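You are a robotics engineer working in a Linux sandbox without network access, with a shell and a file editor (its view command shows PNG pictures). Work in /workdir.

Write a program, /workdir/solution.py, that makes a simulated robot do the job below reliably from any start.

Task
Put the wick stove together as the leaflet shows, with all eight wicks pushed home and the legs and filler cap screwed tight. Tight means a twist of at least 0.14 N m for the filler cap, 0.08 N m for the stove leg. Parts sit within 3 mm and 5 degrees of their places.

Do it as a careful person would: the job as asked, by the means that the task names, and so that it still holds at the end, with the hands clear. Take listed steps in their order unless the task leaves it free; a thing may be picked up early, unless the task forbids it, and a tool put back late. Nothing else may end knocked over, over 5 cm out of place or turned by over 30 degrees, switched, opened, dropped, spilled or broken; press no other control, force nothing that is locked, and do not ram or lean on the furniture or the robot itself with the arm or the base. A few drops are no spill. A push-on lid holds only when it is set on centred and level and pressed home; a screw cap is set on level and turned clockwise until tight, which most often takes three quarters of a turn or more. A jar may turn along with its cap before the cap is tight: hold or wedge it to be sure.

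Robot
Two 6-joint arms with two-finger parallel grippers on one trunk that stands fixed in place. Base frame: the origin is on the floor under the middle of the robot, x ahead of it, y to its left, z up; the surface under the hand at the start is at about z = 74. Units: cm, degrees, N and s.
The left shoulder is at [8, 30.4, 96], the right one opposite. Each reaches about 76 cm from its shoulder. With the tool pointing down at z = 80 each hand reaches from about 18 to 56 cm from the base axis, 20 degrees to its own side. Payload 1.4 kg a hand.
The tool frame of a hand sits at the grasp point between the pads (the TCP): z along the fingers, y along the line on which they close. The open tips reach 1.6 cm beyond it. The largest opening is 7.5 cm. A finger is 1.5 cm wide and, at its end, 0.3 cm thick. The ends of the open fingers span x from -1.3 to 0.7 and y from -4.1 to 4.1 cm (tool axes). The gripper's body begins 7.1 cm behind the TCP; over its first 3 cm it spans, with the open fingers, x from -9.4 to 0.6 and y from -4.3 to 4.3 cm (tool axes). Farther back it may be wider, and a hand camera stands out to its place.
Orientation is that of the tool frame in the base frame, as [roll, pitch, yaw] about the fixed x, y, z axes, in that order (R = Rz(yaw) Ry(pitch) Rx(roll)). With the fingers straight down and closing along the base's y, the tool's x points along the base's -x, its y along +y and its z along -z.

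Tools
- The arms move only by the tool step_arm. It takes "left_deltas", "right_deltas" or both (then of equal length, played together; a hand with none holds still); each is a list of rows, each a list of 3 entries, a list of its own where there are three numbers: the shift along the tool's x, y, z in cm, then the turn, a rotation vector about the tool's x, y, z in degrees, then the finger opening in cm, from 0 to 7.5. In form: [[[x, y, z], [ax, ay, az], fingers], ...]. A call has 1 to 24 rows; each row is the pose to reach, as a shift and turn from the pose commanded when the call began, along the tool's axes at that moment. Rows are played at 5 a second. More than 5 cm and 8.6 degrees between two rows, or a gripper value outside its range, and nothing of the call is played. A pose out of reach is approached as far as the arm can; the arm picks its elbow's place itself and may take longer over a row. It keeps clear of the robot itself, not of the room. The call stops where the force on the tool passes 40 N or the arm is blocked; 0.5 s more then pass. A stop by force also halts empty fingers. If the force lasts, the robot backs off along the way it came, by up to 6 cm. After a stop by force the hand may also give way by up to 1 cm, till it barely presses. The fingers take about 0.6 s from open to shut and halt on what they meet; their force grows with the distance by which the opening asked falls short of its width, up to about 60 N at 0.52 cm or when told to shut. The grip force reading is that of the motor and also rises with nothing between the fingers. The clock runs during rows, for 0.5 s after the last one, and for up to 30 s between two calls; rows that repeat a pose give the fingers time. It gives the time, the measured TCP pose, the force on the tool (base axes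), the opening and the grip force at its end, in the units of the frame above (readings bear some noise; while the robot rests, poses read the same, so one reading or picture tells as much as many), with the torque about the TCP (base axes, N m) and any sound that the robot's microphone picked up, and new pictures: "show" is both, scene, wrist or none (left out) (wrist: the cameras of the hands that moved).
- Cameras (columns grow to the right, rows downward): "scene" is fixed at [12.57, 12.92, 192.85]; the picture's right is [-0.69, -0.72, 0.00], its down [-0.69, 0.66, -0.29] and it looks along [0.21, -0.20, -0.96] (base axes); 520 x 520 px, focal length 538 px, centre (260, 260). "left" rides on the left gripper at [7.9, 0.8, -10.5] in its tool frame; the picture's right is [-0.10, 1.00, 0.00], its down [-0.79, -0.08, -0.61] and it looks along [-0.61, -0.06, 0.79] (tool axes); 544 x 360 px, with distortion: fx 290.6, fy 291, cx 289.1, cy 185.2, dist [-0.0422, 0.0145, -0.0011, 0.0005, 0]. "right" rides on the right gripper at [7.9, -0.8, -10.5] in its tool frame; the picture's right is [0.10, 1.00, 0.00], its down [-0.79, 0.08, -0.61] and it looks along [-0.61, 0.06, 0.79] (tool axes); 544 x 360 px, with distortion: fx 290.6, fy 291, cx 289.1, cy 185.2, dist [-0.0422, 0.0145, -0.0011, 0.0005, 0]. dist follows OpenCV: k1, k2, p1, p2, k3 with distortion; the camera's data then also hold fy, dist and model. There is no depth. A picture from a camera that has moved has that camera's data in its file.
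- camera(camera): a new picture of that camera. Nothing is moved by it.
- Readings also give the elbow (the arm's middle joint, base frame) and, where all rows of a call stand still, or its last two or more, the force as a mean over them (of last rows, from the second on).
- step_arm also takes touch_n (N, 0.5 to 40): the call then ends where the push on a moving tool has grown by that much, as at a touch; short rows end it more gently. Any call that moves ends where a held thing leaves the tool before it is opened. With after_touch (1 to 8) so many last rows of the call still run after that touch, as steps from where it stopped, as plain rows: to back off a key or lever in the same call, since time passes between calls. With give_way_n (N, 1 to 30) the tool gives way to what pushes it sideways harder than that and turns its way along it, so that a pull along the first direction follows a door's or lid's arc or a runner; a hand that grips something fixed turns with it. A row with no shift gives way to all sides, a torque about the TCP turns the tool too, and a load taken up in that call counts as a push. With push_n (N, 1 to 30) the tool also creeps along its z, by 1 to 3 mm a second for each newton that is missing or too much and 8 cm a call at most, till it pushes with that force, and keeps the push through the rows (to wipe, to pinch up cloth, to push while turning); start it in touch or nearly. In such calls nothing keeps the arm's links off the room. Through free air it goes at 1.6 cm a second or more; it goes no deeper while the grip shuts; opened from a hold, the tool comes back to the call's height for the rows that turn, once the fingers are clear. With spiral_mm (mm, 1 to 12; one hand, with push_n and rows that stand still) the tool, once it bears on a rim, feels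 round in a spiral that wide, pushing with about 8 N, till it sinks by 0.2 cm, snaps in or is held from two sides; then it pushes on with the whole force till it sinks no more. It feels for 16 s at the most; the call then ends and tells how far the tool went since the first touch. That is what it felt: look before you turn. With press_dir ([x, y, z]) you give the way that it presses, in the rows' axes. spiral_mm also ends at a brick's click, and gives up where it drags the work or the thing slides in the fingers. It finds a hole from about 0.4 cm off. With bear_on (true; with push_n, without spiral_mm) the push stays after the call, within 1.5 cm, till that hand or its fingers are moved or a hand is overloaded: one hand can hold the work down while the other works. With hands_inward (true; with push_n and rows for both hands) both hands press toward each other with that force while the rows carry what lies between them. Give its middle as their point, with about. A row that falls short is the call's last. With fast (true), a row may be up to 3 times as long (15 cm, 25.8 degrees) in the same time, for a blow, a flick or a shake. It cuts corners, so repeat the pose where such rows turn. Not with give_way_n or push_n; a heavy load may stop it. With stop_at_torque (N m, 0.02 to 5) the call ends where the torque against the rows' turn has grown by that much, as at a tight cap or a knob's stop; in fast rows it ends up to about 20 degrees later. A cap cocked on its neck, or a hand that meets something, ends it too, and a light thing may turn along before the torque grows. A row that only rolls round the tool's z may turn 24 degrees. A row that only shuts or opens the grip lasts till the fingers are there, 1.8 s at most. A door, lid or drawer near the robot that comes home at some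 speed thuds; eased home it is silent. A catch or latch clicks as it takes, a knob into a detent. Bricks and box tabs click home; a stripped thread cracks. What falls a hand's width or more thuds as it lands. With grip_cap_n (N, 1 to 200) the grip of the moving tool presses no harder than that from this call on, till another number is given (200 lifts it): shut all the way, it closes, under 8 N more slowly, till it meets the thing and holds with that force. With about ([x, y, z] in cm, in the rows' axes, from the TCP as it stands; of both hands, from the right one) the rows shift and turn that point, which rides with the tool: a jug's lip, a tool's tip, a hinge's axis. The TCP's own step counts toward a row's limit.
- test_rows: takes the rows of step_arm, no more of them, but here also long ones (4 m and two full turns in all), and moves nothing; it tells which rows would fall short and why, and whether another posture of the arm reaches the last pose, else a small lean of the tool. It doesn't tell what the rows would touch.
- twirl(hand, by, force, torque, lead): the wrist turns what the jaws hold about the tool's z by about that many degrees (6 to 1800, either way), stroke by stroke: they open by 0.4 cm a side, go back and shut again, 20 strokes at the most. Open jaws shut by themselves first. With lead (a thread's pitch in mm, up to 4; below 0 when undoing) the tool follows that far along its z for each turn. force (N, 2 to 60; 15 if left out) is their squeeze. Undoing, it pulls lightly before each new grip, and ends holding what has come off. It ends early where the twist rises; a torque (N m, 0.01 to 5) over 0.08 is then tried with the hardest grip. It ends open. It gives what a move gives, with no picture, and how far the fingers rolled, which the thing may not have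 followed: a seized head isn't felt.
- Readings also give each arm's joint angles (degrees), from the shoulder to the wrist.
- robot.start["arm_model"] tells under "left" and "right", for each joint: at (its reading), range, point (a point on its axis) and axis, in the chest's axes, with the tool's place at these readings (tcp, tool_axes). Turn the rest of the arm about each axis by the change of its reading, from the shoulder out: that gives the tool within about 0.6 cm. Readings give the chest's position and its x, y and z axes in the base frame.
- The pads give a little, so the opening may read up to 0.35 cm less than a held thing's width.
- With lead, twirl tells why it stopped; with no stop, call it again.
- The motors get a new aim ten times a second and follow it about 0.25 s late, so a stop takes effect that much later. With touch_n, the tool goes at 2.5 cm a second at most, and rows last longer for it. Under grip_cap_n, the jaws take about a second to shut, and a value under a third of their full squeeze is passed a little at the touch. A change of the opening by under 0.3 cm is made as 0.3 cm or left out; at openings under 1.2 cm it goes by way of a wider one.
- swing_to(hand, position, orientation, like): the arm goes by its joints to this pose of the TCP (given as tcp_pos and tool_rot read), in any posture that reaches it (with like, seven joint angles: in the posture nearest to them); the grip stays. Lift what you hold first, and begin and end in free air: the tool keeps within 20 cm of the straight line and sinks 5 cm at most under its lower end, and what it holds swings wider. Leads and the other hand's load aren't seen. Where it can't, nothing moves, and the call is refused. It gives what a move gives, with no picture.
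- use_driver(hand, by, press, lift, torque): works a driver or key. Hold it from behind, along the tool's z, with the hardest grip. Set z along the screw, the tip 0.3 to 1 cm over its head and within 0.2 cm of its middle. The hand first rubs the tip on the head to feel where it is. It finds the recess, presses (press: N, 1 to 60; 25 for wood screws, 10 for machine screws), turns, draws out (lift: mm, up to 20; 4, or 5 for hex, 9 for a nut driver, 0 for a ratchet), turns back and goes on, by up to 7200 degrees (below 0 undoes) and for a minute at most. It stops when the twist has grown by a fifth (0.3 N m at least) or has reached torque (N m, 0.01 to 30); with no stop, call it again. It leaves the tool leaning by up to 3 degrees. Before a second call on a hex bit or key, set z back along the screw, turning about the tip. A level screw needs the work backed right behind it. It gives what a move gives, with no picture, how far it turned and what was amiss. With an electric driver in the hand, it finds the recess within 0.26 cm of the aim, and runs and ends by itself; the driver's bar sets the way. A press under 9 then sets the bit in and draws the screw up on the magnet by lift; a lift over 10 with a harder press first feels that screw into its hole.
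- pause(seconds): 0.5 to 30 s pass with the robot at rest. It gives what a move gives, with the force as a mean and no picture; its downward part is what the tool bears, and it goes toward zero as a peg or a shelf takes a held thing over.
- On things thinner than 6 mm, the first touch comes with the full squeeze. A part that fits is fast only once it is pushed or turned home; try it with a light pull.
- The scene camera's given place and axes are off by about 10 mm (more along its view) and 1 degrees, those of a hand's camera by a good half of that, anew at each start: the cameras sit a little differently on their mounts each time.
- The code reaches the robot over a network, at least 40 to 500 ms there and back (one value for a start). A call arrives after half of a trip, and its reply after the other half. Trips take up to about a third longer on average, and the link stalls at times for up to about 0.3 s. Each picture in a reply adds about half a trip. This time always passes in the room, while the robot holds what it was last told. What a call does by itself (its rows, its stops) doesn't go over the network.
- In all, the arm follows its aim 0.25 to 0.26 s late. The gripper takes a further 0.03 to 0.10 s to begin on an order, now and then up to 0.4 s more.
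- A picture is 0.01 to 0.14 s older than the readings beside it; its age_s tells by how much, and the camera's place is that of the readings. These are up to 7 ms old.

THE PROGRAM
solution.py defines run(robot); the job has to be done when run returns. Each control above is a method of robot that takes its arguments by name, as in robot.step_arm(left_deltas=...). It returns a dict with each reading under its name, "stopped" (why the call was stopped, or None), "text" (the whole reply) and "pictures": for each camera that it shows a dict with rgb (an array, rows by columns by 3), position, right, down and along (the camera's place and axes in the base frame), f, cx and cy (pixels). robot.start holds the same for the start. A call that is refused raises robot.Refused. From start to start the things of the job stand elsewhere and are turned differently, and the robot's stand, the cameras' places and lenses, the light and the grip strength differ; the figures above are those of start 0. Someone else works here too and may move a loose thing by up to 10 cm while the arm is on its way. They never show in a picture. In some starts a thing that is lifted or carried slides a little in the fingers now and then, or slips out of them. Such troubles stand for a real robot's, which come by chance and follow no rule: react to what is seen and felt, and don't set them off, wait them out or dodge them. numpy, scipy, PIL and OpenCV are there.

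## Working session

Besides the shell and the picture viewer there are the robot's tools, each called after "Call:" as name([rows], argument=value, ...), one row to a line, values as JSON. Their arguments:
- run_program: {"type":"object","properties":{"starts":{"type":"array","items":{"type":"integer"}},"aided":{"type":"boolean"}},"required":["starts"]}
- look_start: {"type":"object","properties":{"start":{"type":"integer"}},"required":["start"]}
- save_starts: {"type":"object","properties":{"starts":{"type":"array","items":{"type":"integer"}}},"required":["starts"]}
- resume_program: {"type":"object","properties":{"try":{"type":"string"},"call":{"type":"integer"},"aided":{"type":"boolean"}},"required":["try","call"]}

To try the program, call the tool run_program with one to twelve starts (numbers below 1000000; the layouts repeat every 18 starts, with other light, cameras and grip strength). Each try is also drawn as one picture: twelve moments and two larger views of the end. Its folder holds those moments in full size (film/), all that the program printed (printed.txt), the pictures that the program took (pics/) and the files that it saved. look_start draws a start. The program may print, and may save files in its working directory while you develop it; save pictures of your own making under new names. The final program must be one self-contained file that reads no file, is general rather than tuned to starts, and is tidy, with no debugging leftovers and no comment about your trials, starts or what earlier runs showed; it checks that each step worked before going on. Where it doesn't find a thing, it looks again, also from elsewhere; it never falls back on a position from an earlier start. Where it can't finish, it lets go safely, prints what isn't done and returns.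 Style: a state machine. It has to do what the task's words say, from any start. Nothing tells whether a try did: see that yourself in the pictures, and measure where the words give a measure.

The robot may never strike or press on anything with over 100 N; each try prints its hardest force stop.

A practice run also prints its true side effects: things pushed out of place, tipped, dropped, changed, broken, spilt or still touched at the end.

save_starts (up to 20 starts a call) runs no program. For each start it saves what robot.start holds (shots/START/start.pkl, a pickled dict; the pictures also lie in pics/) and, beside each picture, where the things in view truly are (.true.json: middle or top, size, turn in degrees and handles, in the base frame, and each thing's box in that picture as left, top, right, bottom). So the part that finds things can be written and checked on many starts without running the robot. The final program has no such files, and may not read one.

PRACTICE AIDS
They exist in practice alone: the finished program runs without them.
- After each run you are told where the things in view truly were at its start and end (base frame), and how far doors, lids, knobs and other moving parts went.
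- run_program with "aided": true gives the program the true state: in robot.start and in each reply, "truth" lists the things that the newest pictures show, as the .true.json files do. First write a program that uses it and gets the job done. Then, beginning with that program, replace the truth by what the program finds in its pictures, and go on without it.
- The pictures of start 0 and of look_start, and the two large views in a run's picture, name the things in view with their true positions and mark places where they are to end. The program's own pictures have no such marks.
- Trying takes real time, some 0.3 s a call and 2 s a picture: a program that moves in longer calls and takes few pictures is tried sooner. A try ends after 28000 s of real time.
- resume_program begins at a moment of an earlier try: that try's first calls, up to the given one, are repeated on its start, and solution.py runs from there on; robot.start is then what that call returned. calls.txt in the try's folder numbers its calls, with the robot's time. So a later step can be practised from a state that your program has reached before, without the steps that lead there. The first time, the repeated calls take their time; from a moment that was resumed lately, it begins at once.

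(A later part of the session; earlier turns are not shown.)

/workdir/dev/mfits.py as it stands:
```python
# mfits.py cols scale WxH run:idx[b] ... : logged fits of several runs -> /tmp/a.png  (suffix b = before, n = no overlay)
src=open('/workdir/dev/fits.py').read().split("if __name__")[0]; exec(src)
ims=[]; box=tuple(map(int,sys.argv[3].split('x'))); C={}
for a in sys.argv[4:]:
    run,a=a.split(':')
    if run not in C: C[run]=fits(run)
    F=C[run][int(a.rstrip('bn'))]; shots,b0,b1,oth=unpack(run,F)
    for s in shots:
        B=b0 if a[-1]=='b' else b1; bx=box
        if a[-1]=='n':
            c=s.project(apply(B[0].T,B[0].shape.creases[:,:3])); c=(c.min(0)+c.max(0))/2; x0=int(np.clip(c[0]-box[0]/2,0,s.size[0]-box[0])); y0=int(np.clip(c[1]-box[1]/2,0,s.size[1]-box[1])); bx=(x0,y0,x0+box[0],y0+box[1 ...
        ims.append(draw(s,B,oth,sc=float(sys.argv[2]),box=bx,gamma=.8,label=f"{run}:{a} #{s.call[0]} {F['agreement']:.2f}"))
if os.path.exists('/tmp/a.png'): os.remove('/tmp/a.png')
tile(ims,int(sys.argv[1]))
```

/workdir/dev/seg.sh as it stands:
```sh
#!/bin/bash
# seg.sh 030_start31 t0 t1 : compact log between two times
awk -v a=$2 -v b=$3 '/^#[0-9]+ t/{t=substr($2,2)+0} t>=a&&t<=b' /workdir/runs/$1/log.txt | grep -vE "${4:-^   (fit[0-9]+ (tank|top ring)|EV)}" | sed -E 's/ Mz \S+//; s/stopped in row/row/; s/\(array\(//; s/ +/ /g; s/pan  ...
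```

Call:
run_program(starts=[110,111,115,116,117,118,120,121], aided=true)

```text
start 110: the program ran to its end; ended at 2036 s after 1107 calls; force stops 0; side effects: none; picture: runs/038_start110/film.png
truly, at the start (base frame, cm): stove tank middle [39.8, 8.9, 79.0], turned -99.0 degrees; cotton wick middle [30.1, -10.7, 80.2], turned -89.0 degrees; cotton wick middle [30.2, -14.2, 80.2], turned -89.0 degrees; cotton wick middle [30.2, -17.7, 80.2], turned -89.0 degrees; cotton wick middle [30.3, -21.2, 80.2], turned -89.0 degrees; cotton wick middle [30.4, -24.7, 80.2], turned -89.0 degrees; cotton wick middle [30.4, -28.2, 80.2], turned -89.0 degrees; cotton wick middle [30.5, -31.7, 80.2], turned -89.0 degrees; cotton wick middle [30.6, -35.2, 80.2], turned -89.0 degrees; narrow pierced sleeve middle [35.6, -12.2, 78.5], turned -62.0 degrees; flame spreader middle [39.3, -20.7, 76.3], turned -89.0 degrees; wide pierced sleeve middle [50.4, -15.0, 79.9], turned 100.0 degrees; burner casing middle [53.5, -29.5, 81.2], turned -89.0 degrees; top ring middle [49.5, 35.5, 77.0], turned -90.0 degrees; pan rest middle [26.5, -11.7, 75.5], turned -65.0 degrees; pan rest middle [62.9, -21.4, 74.4], turned -80.0 degrees
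truly, at the end (base frame, cm): stove tank middle [39.6, 9.1, 79.0], turned -103.0 degrees; narrow pierced sleeve middle [39.6, 9.0, 84.9], turned -57.0 degrees; flame spreader middle [39.7, 9.0, 89.0], turned -56.0 degrees; wide pierced sleeve middle [39.7, 9.0, 85.3], turned 120.0 degrees; burner casing middle [39.6, 9.0, 85.7], turned -36.0 degrees; top ring middle [39.6, 9.1, 93.1], turned -103.0 degrees; pan rest middle [31.5, 11.0, 94.1], turned 167.0 degrees; pan rest middle [42.1, 1.1, 94.1], turned -73.0 degrees; pan rest middle [45.4, 15.2, 94.1], turned 46.0 degrees; filler cap middle [31.9, 10.8, 80.4], turned 107.0 degrees; stove leg middle [48.0, 7.2, 86.5], turned 1.0 degrees; stove leg middle [37.1, 17.3, 86.5], turned 16.0 degrees; stove leg middle [33.8, 2.7, 86.5], turned 32.0 degrees; napkin middle [40.6, -52.9, 75.5], its own corners [[43.2, -50.4, 74.0], [47.6, -56.4, 75.9], [41.8, -66.0, 74.1], [29.5, -43.9, 74.1]], 38% lying open; ring board middle [44.5, 35.5, 75.2], turned -90.0 degrees; red tray middle [42.5, -77.0, 76.0], turned -90.0 degrees
pick_up: the pan rest cannot be gripped that way
insert: the left arm was held up
carry: the left arm was held up
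pick_up: the left arm was held up
pick_up: the pan rest cannot be gripped that way
pick_up: the pan rest cannot be gripped that way
pick_up: the fingers missed the pan rest
The stove is put together.

start 111: the program ran to its end; ended at 1715 s after 908 calls; force stops 0; side effects: none; picture: runs/038_start111/film.png
truly, at the start (base frame, cm): stove tank middle [48.8, 4.1, 79.0], turned -89.0 degrees; cotton wick middle [35.5, -13.8, 80.2], turned -90.0 degrees; cotton wick middle [35.5, -17.3, 80.2], turned -90.0 degrees; cotton wick middle [35.5, -20.8, 80.2], turned -90.0 degrees; cotton wick middle [35.5, -24.3, 80.2], turned -90.0 degrees; cotton wick middle [35.5, -27.8, 80.2], turned -90.0 degrees; cotton wick middle [35.5, -31.3, 80.2], turned -90.0 degrees; cotton wick middle [35.5, -34.8, 80.2], turned -90.0 degrees; cotton wick middle [35.5, -38.3, 80.2], turned -90.0 degrees; narrow pierced sleeve middle [44.1, -11.7, 78.5], turned -105.0 degrees; flame spreader middle [44.5, -24.0, 76.3], turned -90.0 degrees; wide pierced sleeve middle [58.0, -17.5, 79.9], turned -90.0 degrees; burner casing middle [56.7, -39.1, 81.2], turned -40.0 degrees; top ring middle [52.6, 29.7, 77.0], turned -92.0 degrees; pan rest middle [34.9, -42.7, 75.5], turned 148.0 degrees; pan rest middle [35.9, -6.9, 74.4], turned -129.0 degrees
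truly, at the end (base frame, cm): stove tank middle [48.6, 4.2, 79.0], turned -88.0 degrees; cotton wick middle [47.5, 1.0, 81.2], turned -42.0 degrees; narrow pierced sleeve middle [48.6, 4.1, 84.9], turned -104.0 degrees; flame spreader middle [48.6, 4.1, 89.0], turned -44.0 degrees; wide pierced sleeve middle [48.7, 4.1, 85.3], turned -61.0 degrees; burner casing middle [48.7, 4.2, 85.7], turned -3.0 degrees; top ring middle [48.6, 4.1, 93.1], turned -88.0 degrees; pan rest middle [53.1, -3.1, 94.1], turned 122.0 degrees; pan rest middle [40.3, 3.8, 94.1], turned 2.0 degrees; pan rest middle [52.6, 11.5, 94.1], turned -118.0 degrees; filler cap middle [40.7, 3.9, 80.4], turned -72.0 degrees; stove leg middle [44.1, 11.5, 86.5], turned 18.0 degrees; stove leg middle [44.6, -3.4, 86.5], turned 33.0 degrees; stove leg middle [57.2, 4.5, 86.5], turned 41.0 degrees; napkin middle [45.6, -57.9, 75.5], its own corners [[48.2, -55.4, 74.0], [52.6, -61.4, 75.9], [46.8, -71.0, 74.1], [34.5, -48.9, 74.1]], 38% lying open; ring board middle [47.6, 29.8, 75.2], turned -92.0 degrees
pick_up: the right arm was held up
The stove is put together.

start 115: the program ran to its end; ended at 2188 s after 1158 calls; force stops 2, the hardest at 50 N; side effects: none; picture: runs/038_start115/film.png
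truly, at the start (base frame, cm): stove tank middle [49.2, 9.1, 79.0], turned -83.0 degrees; cotton wick middle [35.5, -8.8, 80.2], turned -90.0 degrees; cotton wick middle [35.5, -12.3, 80.2], turned -90.0 degrees; cotton wick middle [35.5, -15.8, 80.2], turned -90.0 degrees; cotton wick middle [35.5, -19.3, 80.2], turned -90.0 degrees; cotton wick middle [35.5, -22.8, 80.2], turned -90.0 degrees; cotton wick middle [35.5, -26.3, 80.2], turned -90.0 degrees; cotton wick middle [35.5, -29.8, 80.2], turned -90.0 degrees; cotton wick middle [35.5, -33.3, 80.2], turned -90.0 degrees; narrow pierced sleeve middle [47.2, -7.4, 78.5], turned 8.0 degrees; flame spreader middle [44.5, -19.0, 76.3], turned -90.0 degrees; wide pierced sleeve middle [58.7, -18.8, 79.9], turned -167.0 degrees; burner casing middle [59.1, -32.7, 81.2], turned 177.0 degrees; top ring middle [53.6, 35.8, 77.0], turned -88.0 degrees; pan rest middle [45.8, -37.9, 75.5], turned -81.0 degrees; pan rest middle [37.3, -39.1, 75.5], turned -173.0 degrees
truly, at the end (base frame, cm): stove tank middle [49.1, 9.2, 79.0], turned -83.0 degrees; narrow pierced sleeve middle [49.2, 9.2, 84.9], turned 17.0 degrees; flame spreader middle [49.2, 9.2, 89.0], turned -68.0 degrees; wide pierced sleeve middle [49.2, 9.3, 85.3], turned -124.0 degrees; burner casing middle [49.2, 9.2, 85.7], turned -123.0 degrees; top ring middle [49.2, 9.2, 93.1], turned -83.0 degrees; pan rest middle [54.3, 2.6, 94.1], turned 127.0 degrees; pan rest middle [52.5, 16.9, 94.1], turned -112.0 degrees; pan rest middle [40.9, 8.2, 94.1], turned 6.0 degrees; filler cap middle [41.3, 8.2, 80.4], turned 169.0 degrees; stove leg middle [43.9, 16.1, 86.5], turned 38.0 degrees; stove leg middle [57.7, 10.3, 86.5], turned 28.0 degrees; stove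 leg middle [45.8, 1.3, 86.5], turned 53.0 degrees; napkin middle [45.6, -52.9, 75.5], its own corners [[48.2, -50.4, 74.0], [52.6, -56.4, 75.9], [46.8, -66.0, 74.1], [34.5, -43.9, 74.1]], 38% lying open; ring board middle [48.6, 35.7, 75.2], turned -88.0 degrees; red tray middle [47.5, -77.0, 76.0], turned -90.0 degrees
pick_up: the pan rest is not where it was
pick_up: the left arm was held up
pick_up: the left arm was held up
The stove is put together.

start 116: the program ran to its end; ended at 1999 s after 975 calls; force stops 1, the hardest at 40 N; side effects: none; picture: runs/038_start116/film.png
truly, at the start (base frame, cm): stove tank middle [41.9, 20.8, 79.0], turned -91.0 degrees; cotton wick middle [25.5, 1.2, 80.2], turned -90.0 degrees; cotton wick middle [25.5, -2.3, 80.2], turned -90.0 degrees; cotton wick middle [25.5, -5.8, 80.2], turned -90.0 degrees; cotton wick middle [25.5, -9.3, 80.2], turned -90.0 degrees; cotton wick middle [25.5, -12.8, 80.2], turned -90.0 degrees; cotton wick middle [25.5, -16.3, 80.2], turned -90.0 degrees; cotton wick middle [25.5, -19.8, 80.2], turned -90.0 degrees; cotton wick middle [25.5, -23.3, 80.2], turned -90.0 degrees; narrow pierced sleeve middle [23.5, 12.7, 77.5], turned 177.0 degrees; flame spreader middle [34.5, -9.0, 76.3], turned -90.0 degrees; wide pierced sleeve middle [50.6, -9.7, 79.9], turned 14.0 degrees; burner casing middle [48.4, -23.5, 81.2], turned -164.0 degrees; top ring middle [44.5, 45.5, 77.0], turned -90.0 degrees; pan rest middle [28.5, -20.5, 76.5], turned -87.0 degrees; pan rest middle [32.8, -30.7, 75.5], turned -7.0 degrees
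truly, at the end (base frame, cm): stove tank middle [41.6, 21.0, 79.0], turned -93.0 degrees; cotton wick middle [43.1, 24.0, 81.2], turned -49.0 degrees; cotton wick middle [44.8, 22.1, 81.2], turned -63.0 degrees; cotton wick middle [38.4, 19.9, 81.2], turned -63.0 degrees; narrow pierced sleeve middle [41.6, 21.0, 84.9], turned -171.0 degrees; flame spreader middle [41.6, 21.0, 89.0], turned -64.0 degrees; wide pierced sleeve middle [41.7, 21.0, 85.3], turned 46.0 degrees; burner casing middle [41.7, 21.0, 85.7], turned -129.0 degrees; top ring middle [41.6, 21.1, 93.1], turned 146.0 degrees; pan rest middle [46.3, 28.1, 94.1], turned -125.0 degrees; pan rest middle [33.2, 21.5, 94.1], turned -4.0 degrees; pan rest middle [45.4, 13.6, 94.1], turned 115.0 degrees; filler cap middle [33.7, 21.5, 80.4], turned -6.0 degrees; stove leg middle [37.8, 28.7, 86.5], turned 56.0 degrees; stove leg middle [50.2, 20.5, 86.5], turned -5.0 degrees; stove leg middle [36.9, 13.8, 86.5], turned 26.0 degrees
The stove is put together.

start 117: the program ran to its end; ended at 1652 s after 925 calls; force stops 0; side effects: none; picture: runs/038_start117/film.png
truly, at the start (base frame, cm): stove tank middle [47.7, -2.9, 79.0], turned -88.0 degrees; cotton wick middle [35.5, -18.8, 80.2], turned -90.0 degrees; cotton wick middle [35.5, -22.3, 80.2], turned -90.0 degrees; cotton wick middle [35.5, -25.8, 80.2], turned -90.0 degrees; cotton wick middle [35.5, -29.3, 80.2], turned -90.0 degrees; cotton wick middle [35.5, -32.8, 80.2], turned -90.0 degrees; cotton wick middle [35.5, -36.3, 80.2], turned -90.0 degrees; cotton wick middle [35.5, -39.8, 80.2], turned -90.0 degrees; cotton wick middle [35.5, -43.3, 80.2], turned -90.0 degrees; narrow pierced sleeve middle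 [44.5, -20.0, 78.5], turned -90.0 degrees; flame spreader middle [44.5, -29.0, 76.3], turned -90.0 degrees; wide pierced sleeve middle [53.7, -24.3, 79.9], turned 178.0 degrees; burner casing middle [63.3, -39.5, 81.2], turned 131.0 degrees; top ring middle [53.2, 27.5, 77.0], turned -88.0 degrees; pan rest middle [46.1, -48.8, 75.5], turned -89.0 degrees; pan rest middle [29.9, -37.5, 75.5], turned 96.0 degrees
truly, at the end (base frame, cm): stove tank middle [47.7, -3.0, 79.0], turned -88.0 degrees; flame spreader middle [47.8, -3.0, 89.0], turned -52.0 degrees; wide pierced sleeve middle [47.7, -2.9, 85.3], turned -128.0 degrees; burner casing middle [47.8, -2.9, 85.7], turned -177.0 degrees; top ring middle [47.7, -2.9, 93.1], turned -88.0 degrees; pan rest middle [52.3, -10.0, 94.1], turned -59.0 degrees; pan rest middle [39.3, -3.3, 94.1], turned -178.0 degrees; pan rest middle [51.6, 4.4, 94.1], turned 62.0 degrees; filler cap middle [39.8, -3.3, 80.4], turned -66.0 degrees; stove leg middle [43.1, 4.3, 86.5], turned 63.0 degrees; stove leg middle [56.3, -2.6, 86.5], turned 39.0 degrees; stove leg middle [43.7, -10.6, 86.5], turned 63.0 degrees; napkin middle [45.6, -62.9, 75.5], its own corners [[48.2, -60.4, 74.0], [52.6, -66.4, 75.9], [46.8, -76.0, 74.1], [34.5, -53.9, 74.1]], 38% lying open; wick board middle [49.5, -31.0, 76.2], turned -90.0 degrees
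pick_up: the flame spreader is not where it was
The stove is put together.

start 118: the program ran to its end; ended at 1659 s after 970 calls; force stops 0; side effects: none; picture: runs/038_start118/film.png
truly, at the start (base frame, cm): stove tank middle [39.8, 8.5, 79.0], turned -95.0 degrees; cotton wick middle [25.5, -8.8, 80.2], turned -90.0 degrees; cotton wick middle [25.5, -12.3, 80.2], turned -90.0 degrees; cotton wick middle [25.5, -15.8, 80.2], turned -90.0 degrees; cotton wick middle [25.5, -19.3, 80.2], turned -90.0 degrees; cotton wick middle [25.5, -22.8, 80.2], turned -90.0 degrees; cotton wick middle [25.5, -26.3, 80.2], turned -90.0 degrees; cotton wick middle [25.5, -29.8, 80.2], turned -90.0 degrees; cotton wick middle [25.5, -33.3, 80.2], turned -90.0 degrees; narrow pierced sleeve middle [30.2, -11.5, 78.5], turned -171.0 degrees; flame spreader middle [34.5, -19.0, 76.3], turned -90.0 degrees; wide pierced sleeve middle [51.1, -15.8, 79.9], turned 77.0 degrees; burner casing middle [37.0, -32.2, 81.2], turned -77.0 degrees; top ring middle [43.7, 36.4, 77.0], turned -92.0 degrees; pan rest middle [24.4, -1.3, 75.5], turned 5.0 degrees; pan rest middle [20.3, -31.3, 75.5], turned 71.0 degrees
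truly, at the end (base frame, cm): stove tank middle [39.7, 8.5, 79.0], turned -94.0 degrees; cotton wick middle [41.3, 11.5, 81.2], turned -65.0 degrees; narrow pierced sleeve middle [39.7, 8.4, 84.9], turned 170.0 degrees; flame spreader middle [39.7, 8.4, 89.0], turned -64.0 degrees; wide pierced sleeve middle [39.8, 8.5, 85.3], turned 89.0 degrees; burner casing middle [39.8, 8.6, 85.7], turned -17.0 degrees; top ring middle [39.8, 8.4, 93.1], turned 145.0 degrees; pan rest middle [44.5, 15.3, 94.1], turned 54.0 degrees; pan rest middle [43.4, 0.8, 94.1], turned -66.0 degrees; pan rest middle [31.4, 9.2, 94.1], turned 176.0 degrees; filler cap middle [31.9, 9.1, 80.4], turned 67.0 degrees; stove leg middle [48.3, 7.8, 86.5], turned -24.0 degrees; stove leg middle [34.9, 1.4, 86.5], turned 10.0 degrees; stove leg middle [36.0, 16.2, 86.5], turned 70.0 degrees; napkin middle [35.6, -52.9, 75.5], its own corners [[38.2, -50.4, 74.0], [42.6, -56.4, 75.9], [36.8, -66.0, 74.1], [24.5, -43.9, 74.1]], 38% lying open; ring board middle [38.7, 36.5, 75.2], turned -92.0 degrees
insert: the stove is not where it was
The stove is put together.

start 120: the program ran to its end; ended at 1813 s after 1057 calls; force stops 0; side effects: none; picture: runs/038_start120/film.png
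truly, at the start (base frame, cm): stove tank middle [59.0, 2.0, 79.0], turned -87.0 degrees; cotton wick middle [45.5, -13.8, 80.2], turned -90.0 degrees; cotton wick middle [45.5, -17.3, 80.2], turned -90.0 degrees; cotton wick middle [45.5, -20.8, 80.2], turned -90.0 degrees; cotton wick middle [45.5, -24.3, 80.2], turned -90.0 degrees; cotton wick middle [45.5, -27.8, 80.2], turned -90.0 degrees; cotton wick middle [45.5, -31.3, 80.2], turned -90.0 degrees; cotton wick middle [45.5, -34.8, 80.2], turned -90.0 degrees; cotton wick middle [45.5, -38.3, 80.2], turned -90.0 degrees; narrow pierced sleeve middle [43.3, 2.5, 77.5], turned 104.0 degrees; flame spreader middle [54.5, -24.0, 76.3], turned -90.0 degrees; wide pierced sleeve middle [68.0, -17.5, 79.9], turned -90.0 degrees; burner casing middle [69.5, -30.4, 81.2], turned -84.0 degrees; top ring middle [62.2, 30.0, 77.0], turned -89.0 degrees; pan rest middle [73.0, -40.2, 76.5], turned 110.0 degrees; pan rest middle [46.9, -46.2, 75.5], turned -165.0 degrees
truly, at the end (base frame, cm): stove tank middle [49.4, 2.9, 79.0], turned -83.0 degrees; narrow pierced sleeve middle [49.5, 2.9, 84.9], turned 107.0 degrees; flame spreader middle [49.4, 2.9, 89.0], turned -54.0 degrees; wide pierced sleeve middle [49.4, 3.0, 85.3], turned -74.0 degrees; burner casing middle [49.4, 2.8, 85.7], turned -51.0 degrees; top ring middle [49.4, 3.0, 93.1], turned -83.0 degrees; pan rest middle [41.1, 2.0, 94.1], turned -173.0 degrees; pan rest middle [54.5, -3.7, 94.1], turned -53.0 degrees; pan rest middle [52.7, 10.7, 94.1], turned -113.0 degrees; filler cap middle [41.6, 2.0, 80.4], turned 6.0 degrees; stove leg middle [57.9, 3.9, 86.5], turned 12.0 degrees; stove leg middle [44.3, 9.8, 86.5], turned 67.0 degrees; stove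 leg middle [46.0, -5.0, 86.5], turned 51.0 degrees; napkin middle [55.6, -57.9, 75.5], its own corners [[58.2, -55.4, 74.0], [62.6, -61.4, 75.9], [56.8, -71.0, 74.1], [44.5, -48.9, 74.1]], 38% lying open
pick_up: the filler cap is not where it was
pick_up: the pan rest slipped out of the fingers
The stove is put together.

start 121: the program ran to its end; ended at 2396 s after 980 calls; force stops 1, the hardest at 42 N; side effects: none; picture: runs/038_start121/film.png
truly, at the start (base frame, cm): stove tank middle [45.0, 13.0, 79.0], turned -89.0 degrees; cotton wick middle [30.5, -3.7, 80.2], turned -90.0 degrees; cotton wick middle [30.5, -7.2, 80.2], turned -90.0 degrees; cotton wick middle [30.5, -10.7, 80.2], turned -90.0 degrees; cotton wick middle [30.5, -14.2, 80.2], turned -90.0 degrees; cotton wick middle [30.5, -17.7, 80.2], turned -90.0 degrees; cotton wick middle [30.5, -21.2, 80.2], turned -90.0 degrees; cotton wick middle [30.5, -24.7, 80.2], turned -90.0 degrees; cotton wick middle [30.5, -28.2, 80.2], turned -90.0 degrees; narrow pierced sleeve middle [38.0, -2.4, 78.5], turned 61.0 degrees; flame spreader middle [39.5, -14.0, 76.3], turned -90.0 degrees; wide pierced sleeve middle [48.8, -11.9, 79.9], turned 0.0 degrees; burner casing middle [45.6, -28.6, 81.2], turned -145.0 degrees; top ring middle [49.4, 39.6, 77.0], turned -90.0 degrees; pan rest middle [26.6, -21.4, 75.5], turned 89.0 degrees; pan rest middle [26.0, -12.1, 74.4], turned -63.0 degrees
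truly, at the end (base frame, cm): stove tank middle [44.8, 13.6, 79.0], turned -92.0 degrees; narrow pierced sleeve middle [44.8, 13.6, 84.9], turned 56.0 degrees; flame spreader middle [44.9, 13.7, 89.0], turned -61.0 degrees; wide pierced sleeve middle [44.8, 13.7, 85.3], turned 48.0 degrees; burner casing middle [44.8, 13.7, 85.7], turned -95.0 degrees; top ring middle [55.5, 36.9, 77.0], turned -89.0 degrees; pan rest middle [26.6, -21.4, 75.5], turned 89.0 degrees; pan rest middle [26.0, -12.1, 74.4], turned -63.0 degrees; pan rest middle [62.4, -23.8, 75.5], turned -93.0 degrees; filler cap middle [36.9, 13.9, 80.4], turned -38.0 degrees; stove leg middle [40.2, 6.3, 86.5], turned 26.0 degrees; stove leg middle [37.9, 40.6, 81.9], turned 90.0 degrees; stove leg middle [53.4, 13.3, 86.5], turned 14.0 degrees; napkin middle [40.7, -47.9, 75.5], its own corners [[43.2, -45.4, 74.0], [47.6, -51.4, 75.9], [41.9, -61.0, 74.1], [29.5, -38.9, 74.1]], 38% lying open; red tray middle [42.5, -72.0, 76.0], turned -90.0 degrees; ring board middle [50.5, 36.7, 75.2], turned -89.0 degrees
pick_up: the leg slipped out of the fingers
pick_up: the fingers missed the leg
recover: the left arm was held up
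pick_up: the left arm was held up
pick_up: the leg cannot be gripped that way
pick_up: the leg cannot be gripped that way
pick_up: the leg cannot be gripped that way
pick_up: the left arm was held up
pick_up: the leg is not where it was
pick_up: the fingers missed the leg
pick_up: the leg cannot be gripped that way
pick_up: the leg cannot be gripped that way
pick_up: the fingers missed the leg
pick_up: the fingers missed the leg
Not fitted: leg, top ring, pan rest, pan rest, pan rest
```

```bash
cd /workdir; cp -r src bak/src_run038; ONLY=1 dev/sum.sh 038 110 111 115 118 121 | cut -c1-1000
```

```text
=== 110
#841 100s pan(44,-38) r10 via  [ 36.92 -14.05 75. ] pan(37,-14) l20e p I[0.04 -0.07 0.4 ] T-12.31,-30.4,-18.77,0
#1018 332s pan(26,-12) r10 via  [ 36.92 -14.14 75. ] !pan rest cannot be gripped that way@1510 pan(27,-11) l50e V pppp !left arm was held up@1708 !left arm was held up@1713 pan(46,-23) r30e !left arm was held up@1746 pan(46,-23) r20e !pan rest cannot be gripped that way@1753 pan(46,-24) l45eL p I[0.05 -0.04 0.43] T0.09,0.03,-0.17,0
#1105 210s pan(61,-22) r30eL via  [ 43.98 -16.9 75.43] !pan rest cannot be gripped that way@1837 pan(60,-22) r45L via  [ 43.98 -16.9 75.43] V !fingers missed pan rest@1886 pan(61,-22) r45eLs10 via  [ 43.98 -16.9 75.43] pan(44,-17) r-40eL p I[0.1 -0.05 1.36] T0.03,0.05,-0.17,0
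end t 2036 real 3412 s
=== 111
#836 120s pan(34,-44) r10 via  [ 42.09 -18.15 75. ] !right arm was held up@1476 pan(67,-30) r40 via  [ 42.09 -18.15 75. ] pan(42,-18) l40e p I[0.08 -0.07 1.24] T0.05,-0.03,-0.17,0
end t 1715 real 2738 s
=== 115
#958 91s pan(37,-40) r10 via  [ 42.09 -13.01 75. ] pan(42,-13) l30e p I[0.08 -0.06 1.14] T0.11,-0.06,-0.17,0
#1006 97s pan(45,-39) r10 via  [ 43.59 -12.68 75. ] pan(44,-13) r40e p I[0.07 -0.1 0.35] T0.15,0.1,-0.17,0
#1156 368s pan(37,-6) l15eL via  [38.57 26.47 75.43] V !pan rest is not where it was@1841 pan(31,1) l10L via  [38.57 26.47 75.43] pan(39,26) l15eL via  [38.57 26.47 75.43] pan(39,26) l15eL via  [38.57 26.47 75.43] pan(39,26) l-40eL !left arm was held up@2022 pan(39,27) l-40eL !left arm was held up@2039 pan(39,27) l35eL via  [ 43.51 -13.39 75.43] pan(44,-13) r45eL via  [ 55.59 -23.38 75. ] V pan(56,-23) r40e p I[0.07 -0.08 1.54] T0.15,0.01,-0.17,0
end t 2188 real 3552 s
=== 118
#834 86s pan(24,-2) l20e p !stove is not where it was@1361 p I[0.03 -0.11 2.43] T0.11,-0.17,-0.17,0
#886 108s pan(19,-32) r15r30 via  [ 41.56 -13.71 75. ] pan(42,-14) r30e p I[0.03 -0.08 0.56] T0.02,-0.14,-0.17,0
end t 1659 real 2743 s
=== 121
#687 219s leg(29,45) l20 !leg slipped out of fingers@1129 leg(30,39) l20 p 1185d
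end t 2396 leg(33,53) l10L via  [35.37 -4.78 75.8 ] !fingers missed leg@1523 !left arm was held up@1552 leg(34,-1) l45L via  [35.37 -4.78 75.8 ] !left arm was held up@1674 leg(33,-1) l0L via  [ 35.39 -14.62 75. ] !leg cannot be gripped that way@1711 leg(34,-0) r35Ls25 via  [ 36.41 -11.82 75.8 ] !leg cannot be gripped that way@1766 leg(49,-1) l10L via  [30.12 4.07 74.8 ] !leg cannot be gripped that way@1812 leg(48,0) l40L via  [29.39 18.65 74. ] !left arm was held up@1868 leg(48,0) r40L via  [32.39 5.15 74. ] V !leg is not where it was@1921 leg(44,-1) r15L via  [30.14 4.19 74.8 ] !fingers missed leg@2049 leg(46,-1) l20L via  [35.34 -4.29 75.8 ] !leg cannot be gripped that way@2178 leg(59,0) l30L via  [ 44.44 -14.93 75.8 ] !leg cannot be gripped that way@2214 leg(59,1) r35Ls25 via  [32.39 3.89 74. ] V !fingers missed leg@2272 leg(45,-2) l30L via  [35.34 -4.29 75.8 ] !fingers missed leg@2386 real 3980
```

```bash
cd /workdir && W=150 dev/seg.sh 038_start121 1105 1135 '^   (EV|fit)' | cut -c1-130; echo ...;  W=150 dev/seg.sh 038_start121 1305 1560 '^   (fit)|^#' | cut -c1-130; grep THING runs/038_start121/log.txt | grep -i "leg\|board\|ring"
```

```text
#579 t1105 r 6x 0.0cm 0d > 48.40,10.38,94.19 F 2,3,-1 o 0.23 
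#580 t1108 r 9x 1.2cm 0d > 48.45,10.31,93.00 F 2,2,-1 o 0.23 
 OFF [ 0.08 -0.11 0.22]
#583 t1111 r 2x 0.4cm 0d touch_=16 > 48.43,10.39,92.80 F -2,-2,1 o 0.23 
-- release casing [-0.1, 0.1, -0. ]), 0)
#584 t1112 r 1x 0.2cm 0d > 48.38,10.48,92.82 F -2,-2,1 o 0.23 
#585 t1114 r 1x 0.0cm 0d > 48.52,10.72,93.07 F -1,-2,-0 o 1.52 
#586 t1115 r 3x 3.5cm 0d > 48.47,10.81,96.63 F -1,-1,-2 o 1.52 
-- inspect casing 
 INSPECT [0.23 0.01 1.35]
 TRUE [-0. , 0.1, -0.1]), 0)
== checkpoint 589 13 done real 1740s cpu 270s
-- fetch leg 
 PLAN leg [29.4 44.61 75. ] 3s left 20 1.55 3.1 
-- pick_up leg 
#590 t1123 l 10x 27.9cm 55d > 31.68,44.60,92.59 F -2,-0,-1 o 2.71 
#592 t1126 l 6x 4.4cm 1d > 31.60,44.87,88.31 F -1,-1,2 o 2.71 
#593 t1127 l 1x 0.0cm 0d > 31.58,44.87,88.29 F 0,0,2 o 1.47 
#594 t1129 l 5x 4.7cm 1d > 31.49,44.73,92.92 F -1,0,-1 o 0.0 STOP row 5 (left hand): the held thing left the tool; the commanded p
!! TROUBLE the leg slipped out of the fingers
-- recover leg 
#595 t1130 l 1x 0.0cm 0d > 31.53,44.78,92.91 F -5,-2,-2 o 0.0 
#596 t1131 l 1x 0.0cm 0d > 31.52,44.77,92.92 F 0,0,0 o 2.81 
#597 t1132 l 3x 4.0cm 0d > 31.43,44.80,96.73 F 0,0,-3 o 2.81 
...
 SCREWED 1185
-- release leg 
-- inspect leg 
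 TRUE 
== checkpoint 687 14 done real 2186s cpu 323s
-- fetch leg 
 PLAN leg [29.29 50.41 75. ] 5s left 10 1.55 0.3 
-- pick_up leg 
-- carry leg 
-- insert leg 
 PECK
 OFF [0.4 1.21 0.53]
 OFF [ 0.15 -0.05 0.52]
 OFF [ 0.07 -0.09 0.45]
-- fasten leg 
 SCREWED 1171
-- release leg 
-- inspect leg 
 TRUE 
== checkpoint 758 15 done real 2514s cpu 337s
-- fetch leg 
 PLAN leg [33.22 53.04 74.82] 37s left 10L 1.45 39.6 [35.37 -4.78 75.8 ]
-- pick_up leg 
!! TROUBLE the fingers missed the leg
-- recover leg 
!! TROUBLE the left arm was held up
-- recover leg 
-- fetch leg 
THING board of the ring [41.98 40.96 75.15] 0 1
THING board of the wicks [ 43.59 -14.81  75.2 ] 0 1
THING leg [29.29 50.41 82.  ] 0 1
THING leg [29.4  44.61 82.  ] 0 1
THING leg [29.52 38.82 82.  ] 0 1
THING top ring [47.04 41.18 76.83] 1 1
```

View /workdir/runs/038_start121/film.png

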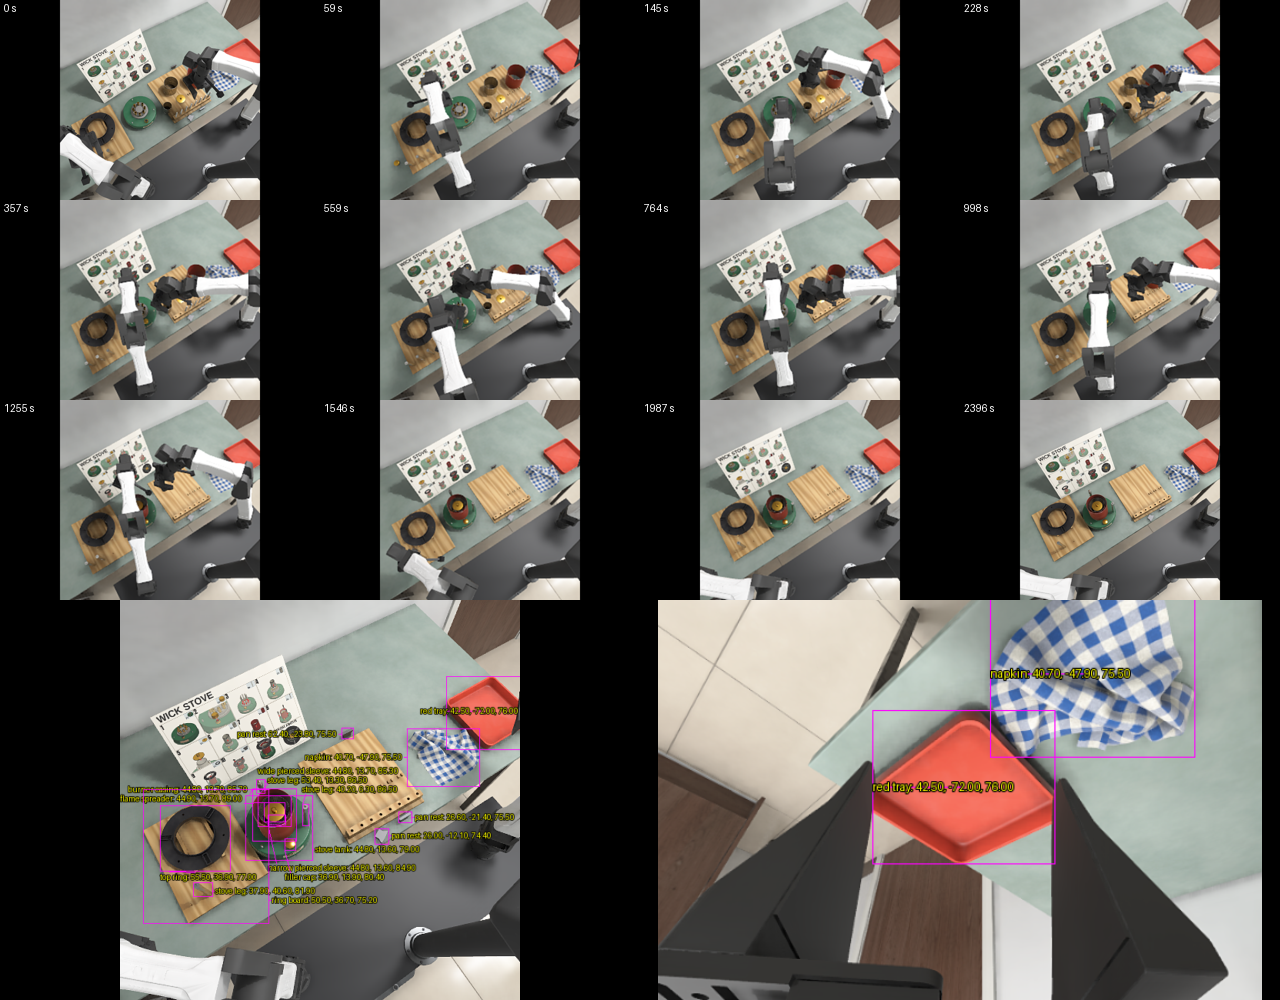

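```bash
cd /workdir && W=150 dev/seg.sh 038_start121 1132 1235 '^#' | cut -c1-110 | awk '/ fit/{printf "%s%s%s %s; ", $1,($0~/\[[0-9]+\]/?$3:""),"",$(NF-3) " " $(NF-2); next}{print "\n"$0}' | cut -c1-2600;  W=150 dev/seg.sh 038_start121 1500 1556 '^   (EV)' | cut -c1-130
```

```text
 EV leg 5 0.58@29,45 0.42@41,54 0.38@41,33 0.37@39,35 0.5s

 EV leg 5 0.56@25,35 0.53@40,55 0.50@43,55 0.49@37,53 4.7s
fit523 a=0.34 n=454; fit524 a=0.34 n=420; fit525 a=0.65 n=433; fit526 a=0.65 n=437; fit527 a=0.64 n=436; fit528 a=0.20 n=339; fit529 a=0.14 n=305; fit530 a=0.26 n=356; fit531 a=0.24 n=334; fit532 a=0.29 n=344; fit533 a=0.23 n=385; fit534 a=0.23 n=333; fit535 a=0.18 n=248; fit536 a=0.28 n=357; fit537 a=0.14 n=400; fit538 a=0.19 n=401; fit539 a=0.15 n=476; fit540 a=0.17 n=462; fit541 a=0.19 n=364; fit542 a=0.25 n=318; fit543 a=0.28 n=295; fit544 a=0.25 n=349; fit545 a=0.28 n=291; fit546 a=0.43 n=222; fit547 a=0.40 n=237; fit548 a=0.86 n=143; fit549 a=0.29 n=312; fit550 a=0.25 n=353; fit551 a=0.33 n=216; fit552 a=0.43 n=190; fit553 a=0.42 n=169; fit554 a=0.85 n=180; fit555 a=0.17 n=408; fit556 a=0.20 n=424; fit557 a=0.84 n=210; fit558 a=0.27 n=294; fit559 a=0.19 n=381; fit560 a=0.25 n=281; fit561 a=0.33 n=339; fit562 a=0.29 n=341; fit563 a=0.39 n=350; fit564 a=0.18 n=403; fit565 a=0.25 n=376; fit566 a=0.79 n=194; fit567[613] a=0.78 n=87; fit568[613] a=0.70 n=104; fit569[615] a=0.74 n=58; fit570[615] a=0.72 n=60; 
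-- fetch leg 

 PLAN leg [29.52 38.82 75. ] 3s left 20 1.55 3.1 

-- pick_up leg 
fit571[618] a=0.78 n=158; 
-- carry leg 

-- insert leg 

 PECK
fit572[624] a=0.71 n=194; fit573[625] a=0.83 n=165; fit574 a=0.84 n=247; fit575 a=0.48 n=229; fit576 a=0.83 n=246; fit577 a=0.47 n=217; fit578 a=0.56 n=249; 
 OFF [0.65 1.18 0.57]
fit579[628] a=0.78 n=181; fit580[629] a=0.83 n=157; fit581 a=0.80 n=241; fit582 a=0.80 n=241; fit583 a=0.80 n=242; fit584 a=0.43 n=240; fit585 a=0.64 n=245; 
 OFF [ 0.16 -0.07 0.1 ]
fit586[632] a=0.73 n=186; fit587[633] a=0.79 n=142; fit588 a=0.70 n=243; fit589 a=0.47 n=240; fit590 a=0.70 n=243; fit591 a=0.36 n=240; fit592 a=0.63 n=228; fit593 a=0.69 n=243; 
 OFF [ 0.08 -0.22 0.47]

-- fasten leg 
#759 t1510 l 19x 52.7cm 51d > 38.53,54.36,79.72 F -0,0,2 o 2.78 
#760 t1512 l 6x 0.0cm 0d > 38.44,54.49,79.51 F 0,-0,0 o 2.78 
 fit610 leg [761] a=0.56 n=77 d=-0.22,1.45,-0.12 r=-0.0,-0.2,1.3
 fit611 leg [761] a=0.52 n=125 d=0.01,1.78,-0.10 r=-0.0,-0.3,1.5
 fit612 leg [761] a=0.71 n=42 d=-0.60,0.65,-1.13 r=-0.3,0.5,2.5
#762 t1514 l 2x 1.6cm 3d > 37.83,55.35,78.33 F 1,0,2 o 2.78 
 fit613 leg [763] a=0.84 n=70 d=0.01,0.00,0.13 r=0.0,-0.1,-1.6
 fit614 leg [763] a=0.88 n=80 d=0.01,-0.28,0.07 r=0.0,-0.0,-0.5
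#764 t1517 l 5x 3.3cm 2d > 37.89,54.59,76.12 F -1,7,19 o 2.78 
#765 t1519 l 6x 1.1cm 0d > 37.64,54.34,75.70 F -3,7,29 o 2.78 
#766 t1521 l 6x 0.7cm 1d > 37.55,54.19,75.34 F -4,7,35 o 2.78 
#767 t1522 l 6x 0.5cm 1d > 37.61,54.37,76.10 F -3,0,16 o 2.78 STOP row 2 (left hand): the force on the tool passed its limit at 42
#768 t1523 l 1x 0.0cm 0d > 37.63,54.06,76.37 F -2,1,20 o 0.0 
!! TROUBLE the fingers missed the leg
-- recover leg 
#769 t1524 l 1x 0.4cm 1d > 37.63,54.06,76.44 F 2,6,16 o 0.0 
#770 t1525 l 1x 0.0cm 0d > 37.60,54.70,76.17 F -1,4,13 o 2.6 
#771 t1526 l 3x 4.0cm 0d > 37.50,54.17,79.50 F -0,-0,-2 o 2.6 
#772 t1530 r 15x 44.1cm 97d > 21.10,-53.55,103.13 F 1,-2,1 o 7.5 
#773 t1532 l 1x 0.0cm 0d > 37.51,54.09,79.59 F 3,2,-1 o 1.31 
#775 t1535 l 7x 11.6cm 41d > 31.04,61.51,85.37 F -1,-2,-2 o 1.31 
#776 t1537 l 6x 0.0cm 0d > 31.15,61.67,85.43 F -0,-1,-1 o 1.31 
#777 t1539 l 6x 0.9cm 0d > 31.15,61.69,86.27 F 1,1,-1 o 1.31 
#779 t1541 l 5x 12.4cm 22d > 35.11,54.41,95.65 F -5,-2,-2 o 1.31 
#781 t1546 l 17x 12.5cm 111d > 28.91,45.79,88.83 F 2,2,0 o 1.31 
#783 t1548 l 5x 10.8cm 13d > 37.21,42.17,87.31 F -9,3,8 o 1.22 
#784 t1550 l 7x 1.8cm 5d > 37.27,42.21,86.85 F -15,4,16 o 1.15 
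#785 t1552 l 2x 3.5cm 10d > 36.93,42.49,87.00 F -0,1,2 o 1.29 
!! TROUBLE the left arm was held up
-- recover leg 
-- fetch leg 
#786 t1552 l 1x 0.0cm 0d > 36.93,42.47,87.00 F -1,2,2 o 1.29 
```

```bash
cd /workdir && grep -n "fit[0-9]* leg \[[0-9]*\]" runs/037_start7/log.txt | sed -n '1,14p' | cut -c1-60 | tr '\n' ' '; python3 dev/mfits.py 3 1 400x260 38_121:567 38_121:569 38_121:613 37_10:329 37_10:335 37_10:349 >/dev/null; grep -n "def likeness" -B22 -A32 src/20_vision.py; grep -n "def leg_shape" -A8 src/25_parts.py; sed -n 5,32p src/20_vision.py
```

```text
1000:   fit576 leg [437] a=0.84 n=111 d=0.05,0.22,-0.13 r=0. 1074:   fit625 leg [464] a=0.86 n=173 d=0.24,-0.02,-0.24 r=- 1075:   fit626 leg [464] a=0.62 n=138 d=0.22,0.08,0.18 r=-0. 1077:   fit627 leg [466] a=0.79 n=158 d=0.04,0.26,0.01 r=0.0 1078:   fit628 leg [466] a=0.65 n=124 d=0.06,0.07,0.10 r=-0. 1084:   fit629 leg [468] a=0.76 n=113 d=-0.16,0.22,-0.05 r=0 1186:   fit652 leg [540] a=0.75 n=158 d=0.02,0.36,-0.07 r=0. 1268:   fit710 leg [566] a=0.55 n=71 d=3.29,-1.00,0.14 r=-0. 1269:   fit711 leg [566] a=0.36 n=109 d=2.24,-0.97,0.03 r=0. 1270:   fit712 leg [566] a=0.52 n=99 d=2.17,-0.79,-0.06 r=0. 1271:   fit713 leg [566] a=0.53 n=92 d=2.31,-0.75,0.66 r=-2. 1273:   fit714 leg [568] a=0.46 n=87 d=-0.39,0.42,-0.11 r=-0 1274:   fit715 leg [568] a=0.78 n=93 d=1.85,-0.17,-0.10 r=0. 1276:   fit716 leg [570] a=0.70 n=79 d=0.17,0.02,-0.14 r=-0. 180-    def own_parts(self):
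181-        return [Body(shape, self.T @ T) for shape, T in self.fingers]
182-
183-    def project(self, X):
184-        Y = apply(inverse(self.T), X)
185-        depth = np.maximum(Y[..., 2], 0.1)
186-        x, y = Y[..., 0] / depth, Y[..., 1] / depth
187-        k1, k2, p1, p2, _ = self.lens
188-        r2 = x * x + y * y
189-        gain = 1 + k1 * r2 + k2 * r2 * r2
190-        bent = np.stack([x * gain + 2 * p1 * x * y + p2 * (r2 + 2 * x * x),
191-                         y * gain + 2 * p2 * x * y + p1 * (r2 + 2 * y * y)], -1)
192-        return bent * self.focal + self.centre
193-
194-    def rays(self, pixels):
195-        flat = (np.asarray(pixels, float).reshape(-1, 1, 2) - self.centre) / self.focal
196-        flat = cv2.undistortPoints(flat, np.eye(3), self.lens)[:, 0] if len(flat) else flat[:, 0]
197-        return unit(np.c_[flat, np.ones(len(flat))]) @ self.T[:3, :3].T
198-
199-    def shows(self, pixels, margin=3):
200-        return ((pixels > margin) & (pixels < self.size - 1 - margin)).all(-1)
201-
202:    def likeness(self, material):
203-        """How far each pixel has the material's colour, or the speckles of pierced sheet, from 0 to 1."""
204-        if material == SHEET:
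205-            speckles = cv2.GaussianBlur(np.sqrt(np.abs(cv2.cornerMinEigenVal(self.relief, 3))), (0, 0), 2)
206-            return np.clip(speckles - 1.5, 0, 1)
207-        if material not in self.maps:
208-            low, high = np.array(COLOURS[material], np.float32).T
209-            inside = np.minimum(self.tints - low, high - self.tints) / np.float32((0.04, 0.04, 0.2))
210-            self.maps[material] = np.clip(0.5 + inside.min(2), 0, 1)
211-        return self.maps[material]
212-
213-    def beside_fingers(self):
214-        """1 for the pixels that do not show the camera's own gripper."""
215-        if FINGER not in self.maps:
216-            pixels = np.stack(np.meshgrid(*(np.arange(2, n, 4) for n in self.size)), -1)
217-            own = cast_all(self.own_parts(), self.eye, self.rays(pixels))[1] != NOTHING
218-            free = 1 - grown(own.reshape(pixels.shape[:2]).astype(np.float32), 3)
219-            self.maps[FINGER] = cv2.resize(free, self.size, interpolation=cv2.INTER_NEAREST)
220-        return self.maps[FINGER]
221-
222-    def without_cloth(self):
223-        """The same picture with a blue checked cloth painted over, but not the larger faces that lie on it."""
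224-        red, blue, light = np.moveaxis(self.tints, 2, 0)
225-        cloth = grown(cv2.medianBlur(np.uint8((blue > 0.22) & (red < 0.03)), 5), 33)
226-        plain = np.uint8(np.hypot(*map(norm, self.slopes)) < 5)
227-        _, patches, sizes, middles = cv2.connectedComponentsWithStats(plain, connectivity=4)
228-        rays = self.rays(middles)
229-        stretch = rays @ self.T[:3, 2] / np.maximum(-rays[:, 2], 0.1)
230-        areas = sizes[:, cv2.CC_STAT_AREA] * ((self.eye[2] - TABLE) / self.focal[0]) ** 2 * stretch ** 3
231-        kept = grown(plain * (areas > 2.8)[patches], 5) | (blue < -0.2) | (blue < 0.2) & (light < -0.6)
232-        table = self.rgb.reshape(-1, 3)[np.abs(self.tints).sum(2).argmin()]
233-        shot = copy.copy(self)
234-        shot.take_in(np.where((cloth > kept)[..., None], table, self.rgb))
56:def leg_shape(top):
57-    shape = Shape(0.25).turned([(0.7, 0), (0.7, 10.5), (0.8, 10.5), (0.8, 13)], STEEL)
58-    return shape.turned([(0.8, 13), (0.22, 13)], top).turned([(0.22, 13), (0.22, 14), (0, 14)], STEEL)
59-
60-
61-def plain_ring_shape():
62-    return Shape(0.4).turned([(6.03, 0), (10.4, 0), (10.4, 0.33), (6.33, 0.33), (6.33, 1.6),
63-                              (6.03, 1.6), (6.03, 0)], IRON)
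64-
# Materials. At an edge, the one listed first tells which change of colour to look for.
# Cast iron shows light where it faces up, and dark elsewhere.
(FINGER, HOLE, COTTON, RED, GREEN, BRASS, PAPER, LIP, BORE, INSIDE, LIT, IRON, SHEET, STEEL, WOOD,
 NOTHING, CAST) = range(17)
CONTRAST = {FINGER: (-0.5, -0.5, -0.5), HOLE: (-0.6, -0.4, 0.0), (COTTON, WOOD): (-0.7, -0.2, 1.5),
            RED: (0.6, -1.0, 0.0), GREEN: (-1.0, 0.9, 0.0), BRASS: (0.45, 0.35, -1.0),
            PAPER: (0.3, 0.3, 0.3), LIP: (0.4, 0.4, 0.4), INSIDE: (-0.4, -0.4, -0.2),
            LIT: (0.6, -1.8, 1.3), IRON: (-0.5, -0.5, 0.0),
            WOOD: (1.0, -0.3, -0.7), (GREEN, BRASS): (-1.0, 0.5, 0.5), (LIT, IRON): (0.4, 0.4, 0.4),
            (COTTON, GREEN): (1.0, -0.9, 0.3), (COTTON, BRASS): (-0.45, -0.35, 1.0)}

# Colours, as ranges of log(red / green), log(blue / green) and log(brightness) against the table's.
COLOURS = {COTTON: ((0.045, 0.21), (-0.15, 0.14), (-0.45, 2)), LIP: ((0.04, 0.17), (-0.09, 0.16), (-0.6, 2)),
           LIT: ((0.04, 0.18), (0.015, 0.17), (-0.8, 0.45)), IRON: ((0.035, 0.19), (0.0, 0.18), (-3, -0.2)),
           BRASS: ((0.1, 0.6), (-2, -0.55), (-3, 2)), RED: ((0.55, 3), (-0.6, 0.2), (-3, 2)),
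           GREEN: ((-2, -0.2), (-0.45, 0.05), (-3, 2)), WOOD: ((0.17, 0.45), (-0.48, -0.16), (-3, 2))}
COMMON_TINTS = np.array([(0, 0), (0.28, -0.29), (0.09, 0.07)])  # table, wood and grey
TABLE_TINT = np.array([-0.08, -0.07])


def contrast_table():
    table = np.zeros((NOTHING + 1, NOTHING + 1, 3), np.float32)
    for a, b in itertools.combinations(range(NOTHING + 1), 2):
        table[a, b] = CONTRAST.get((a, b), CONTRAST.get(a, 0.0))
        table[b, a] = -table[a, b]
    return table
```

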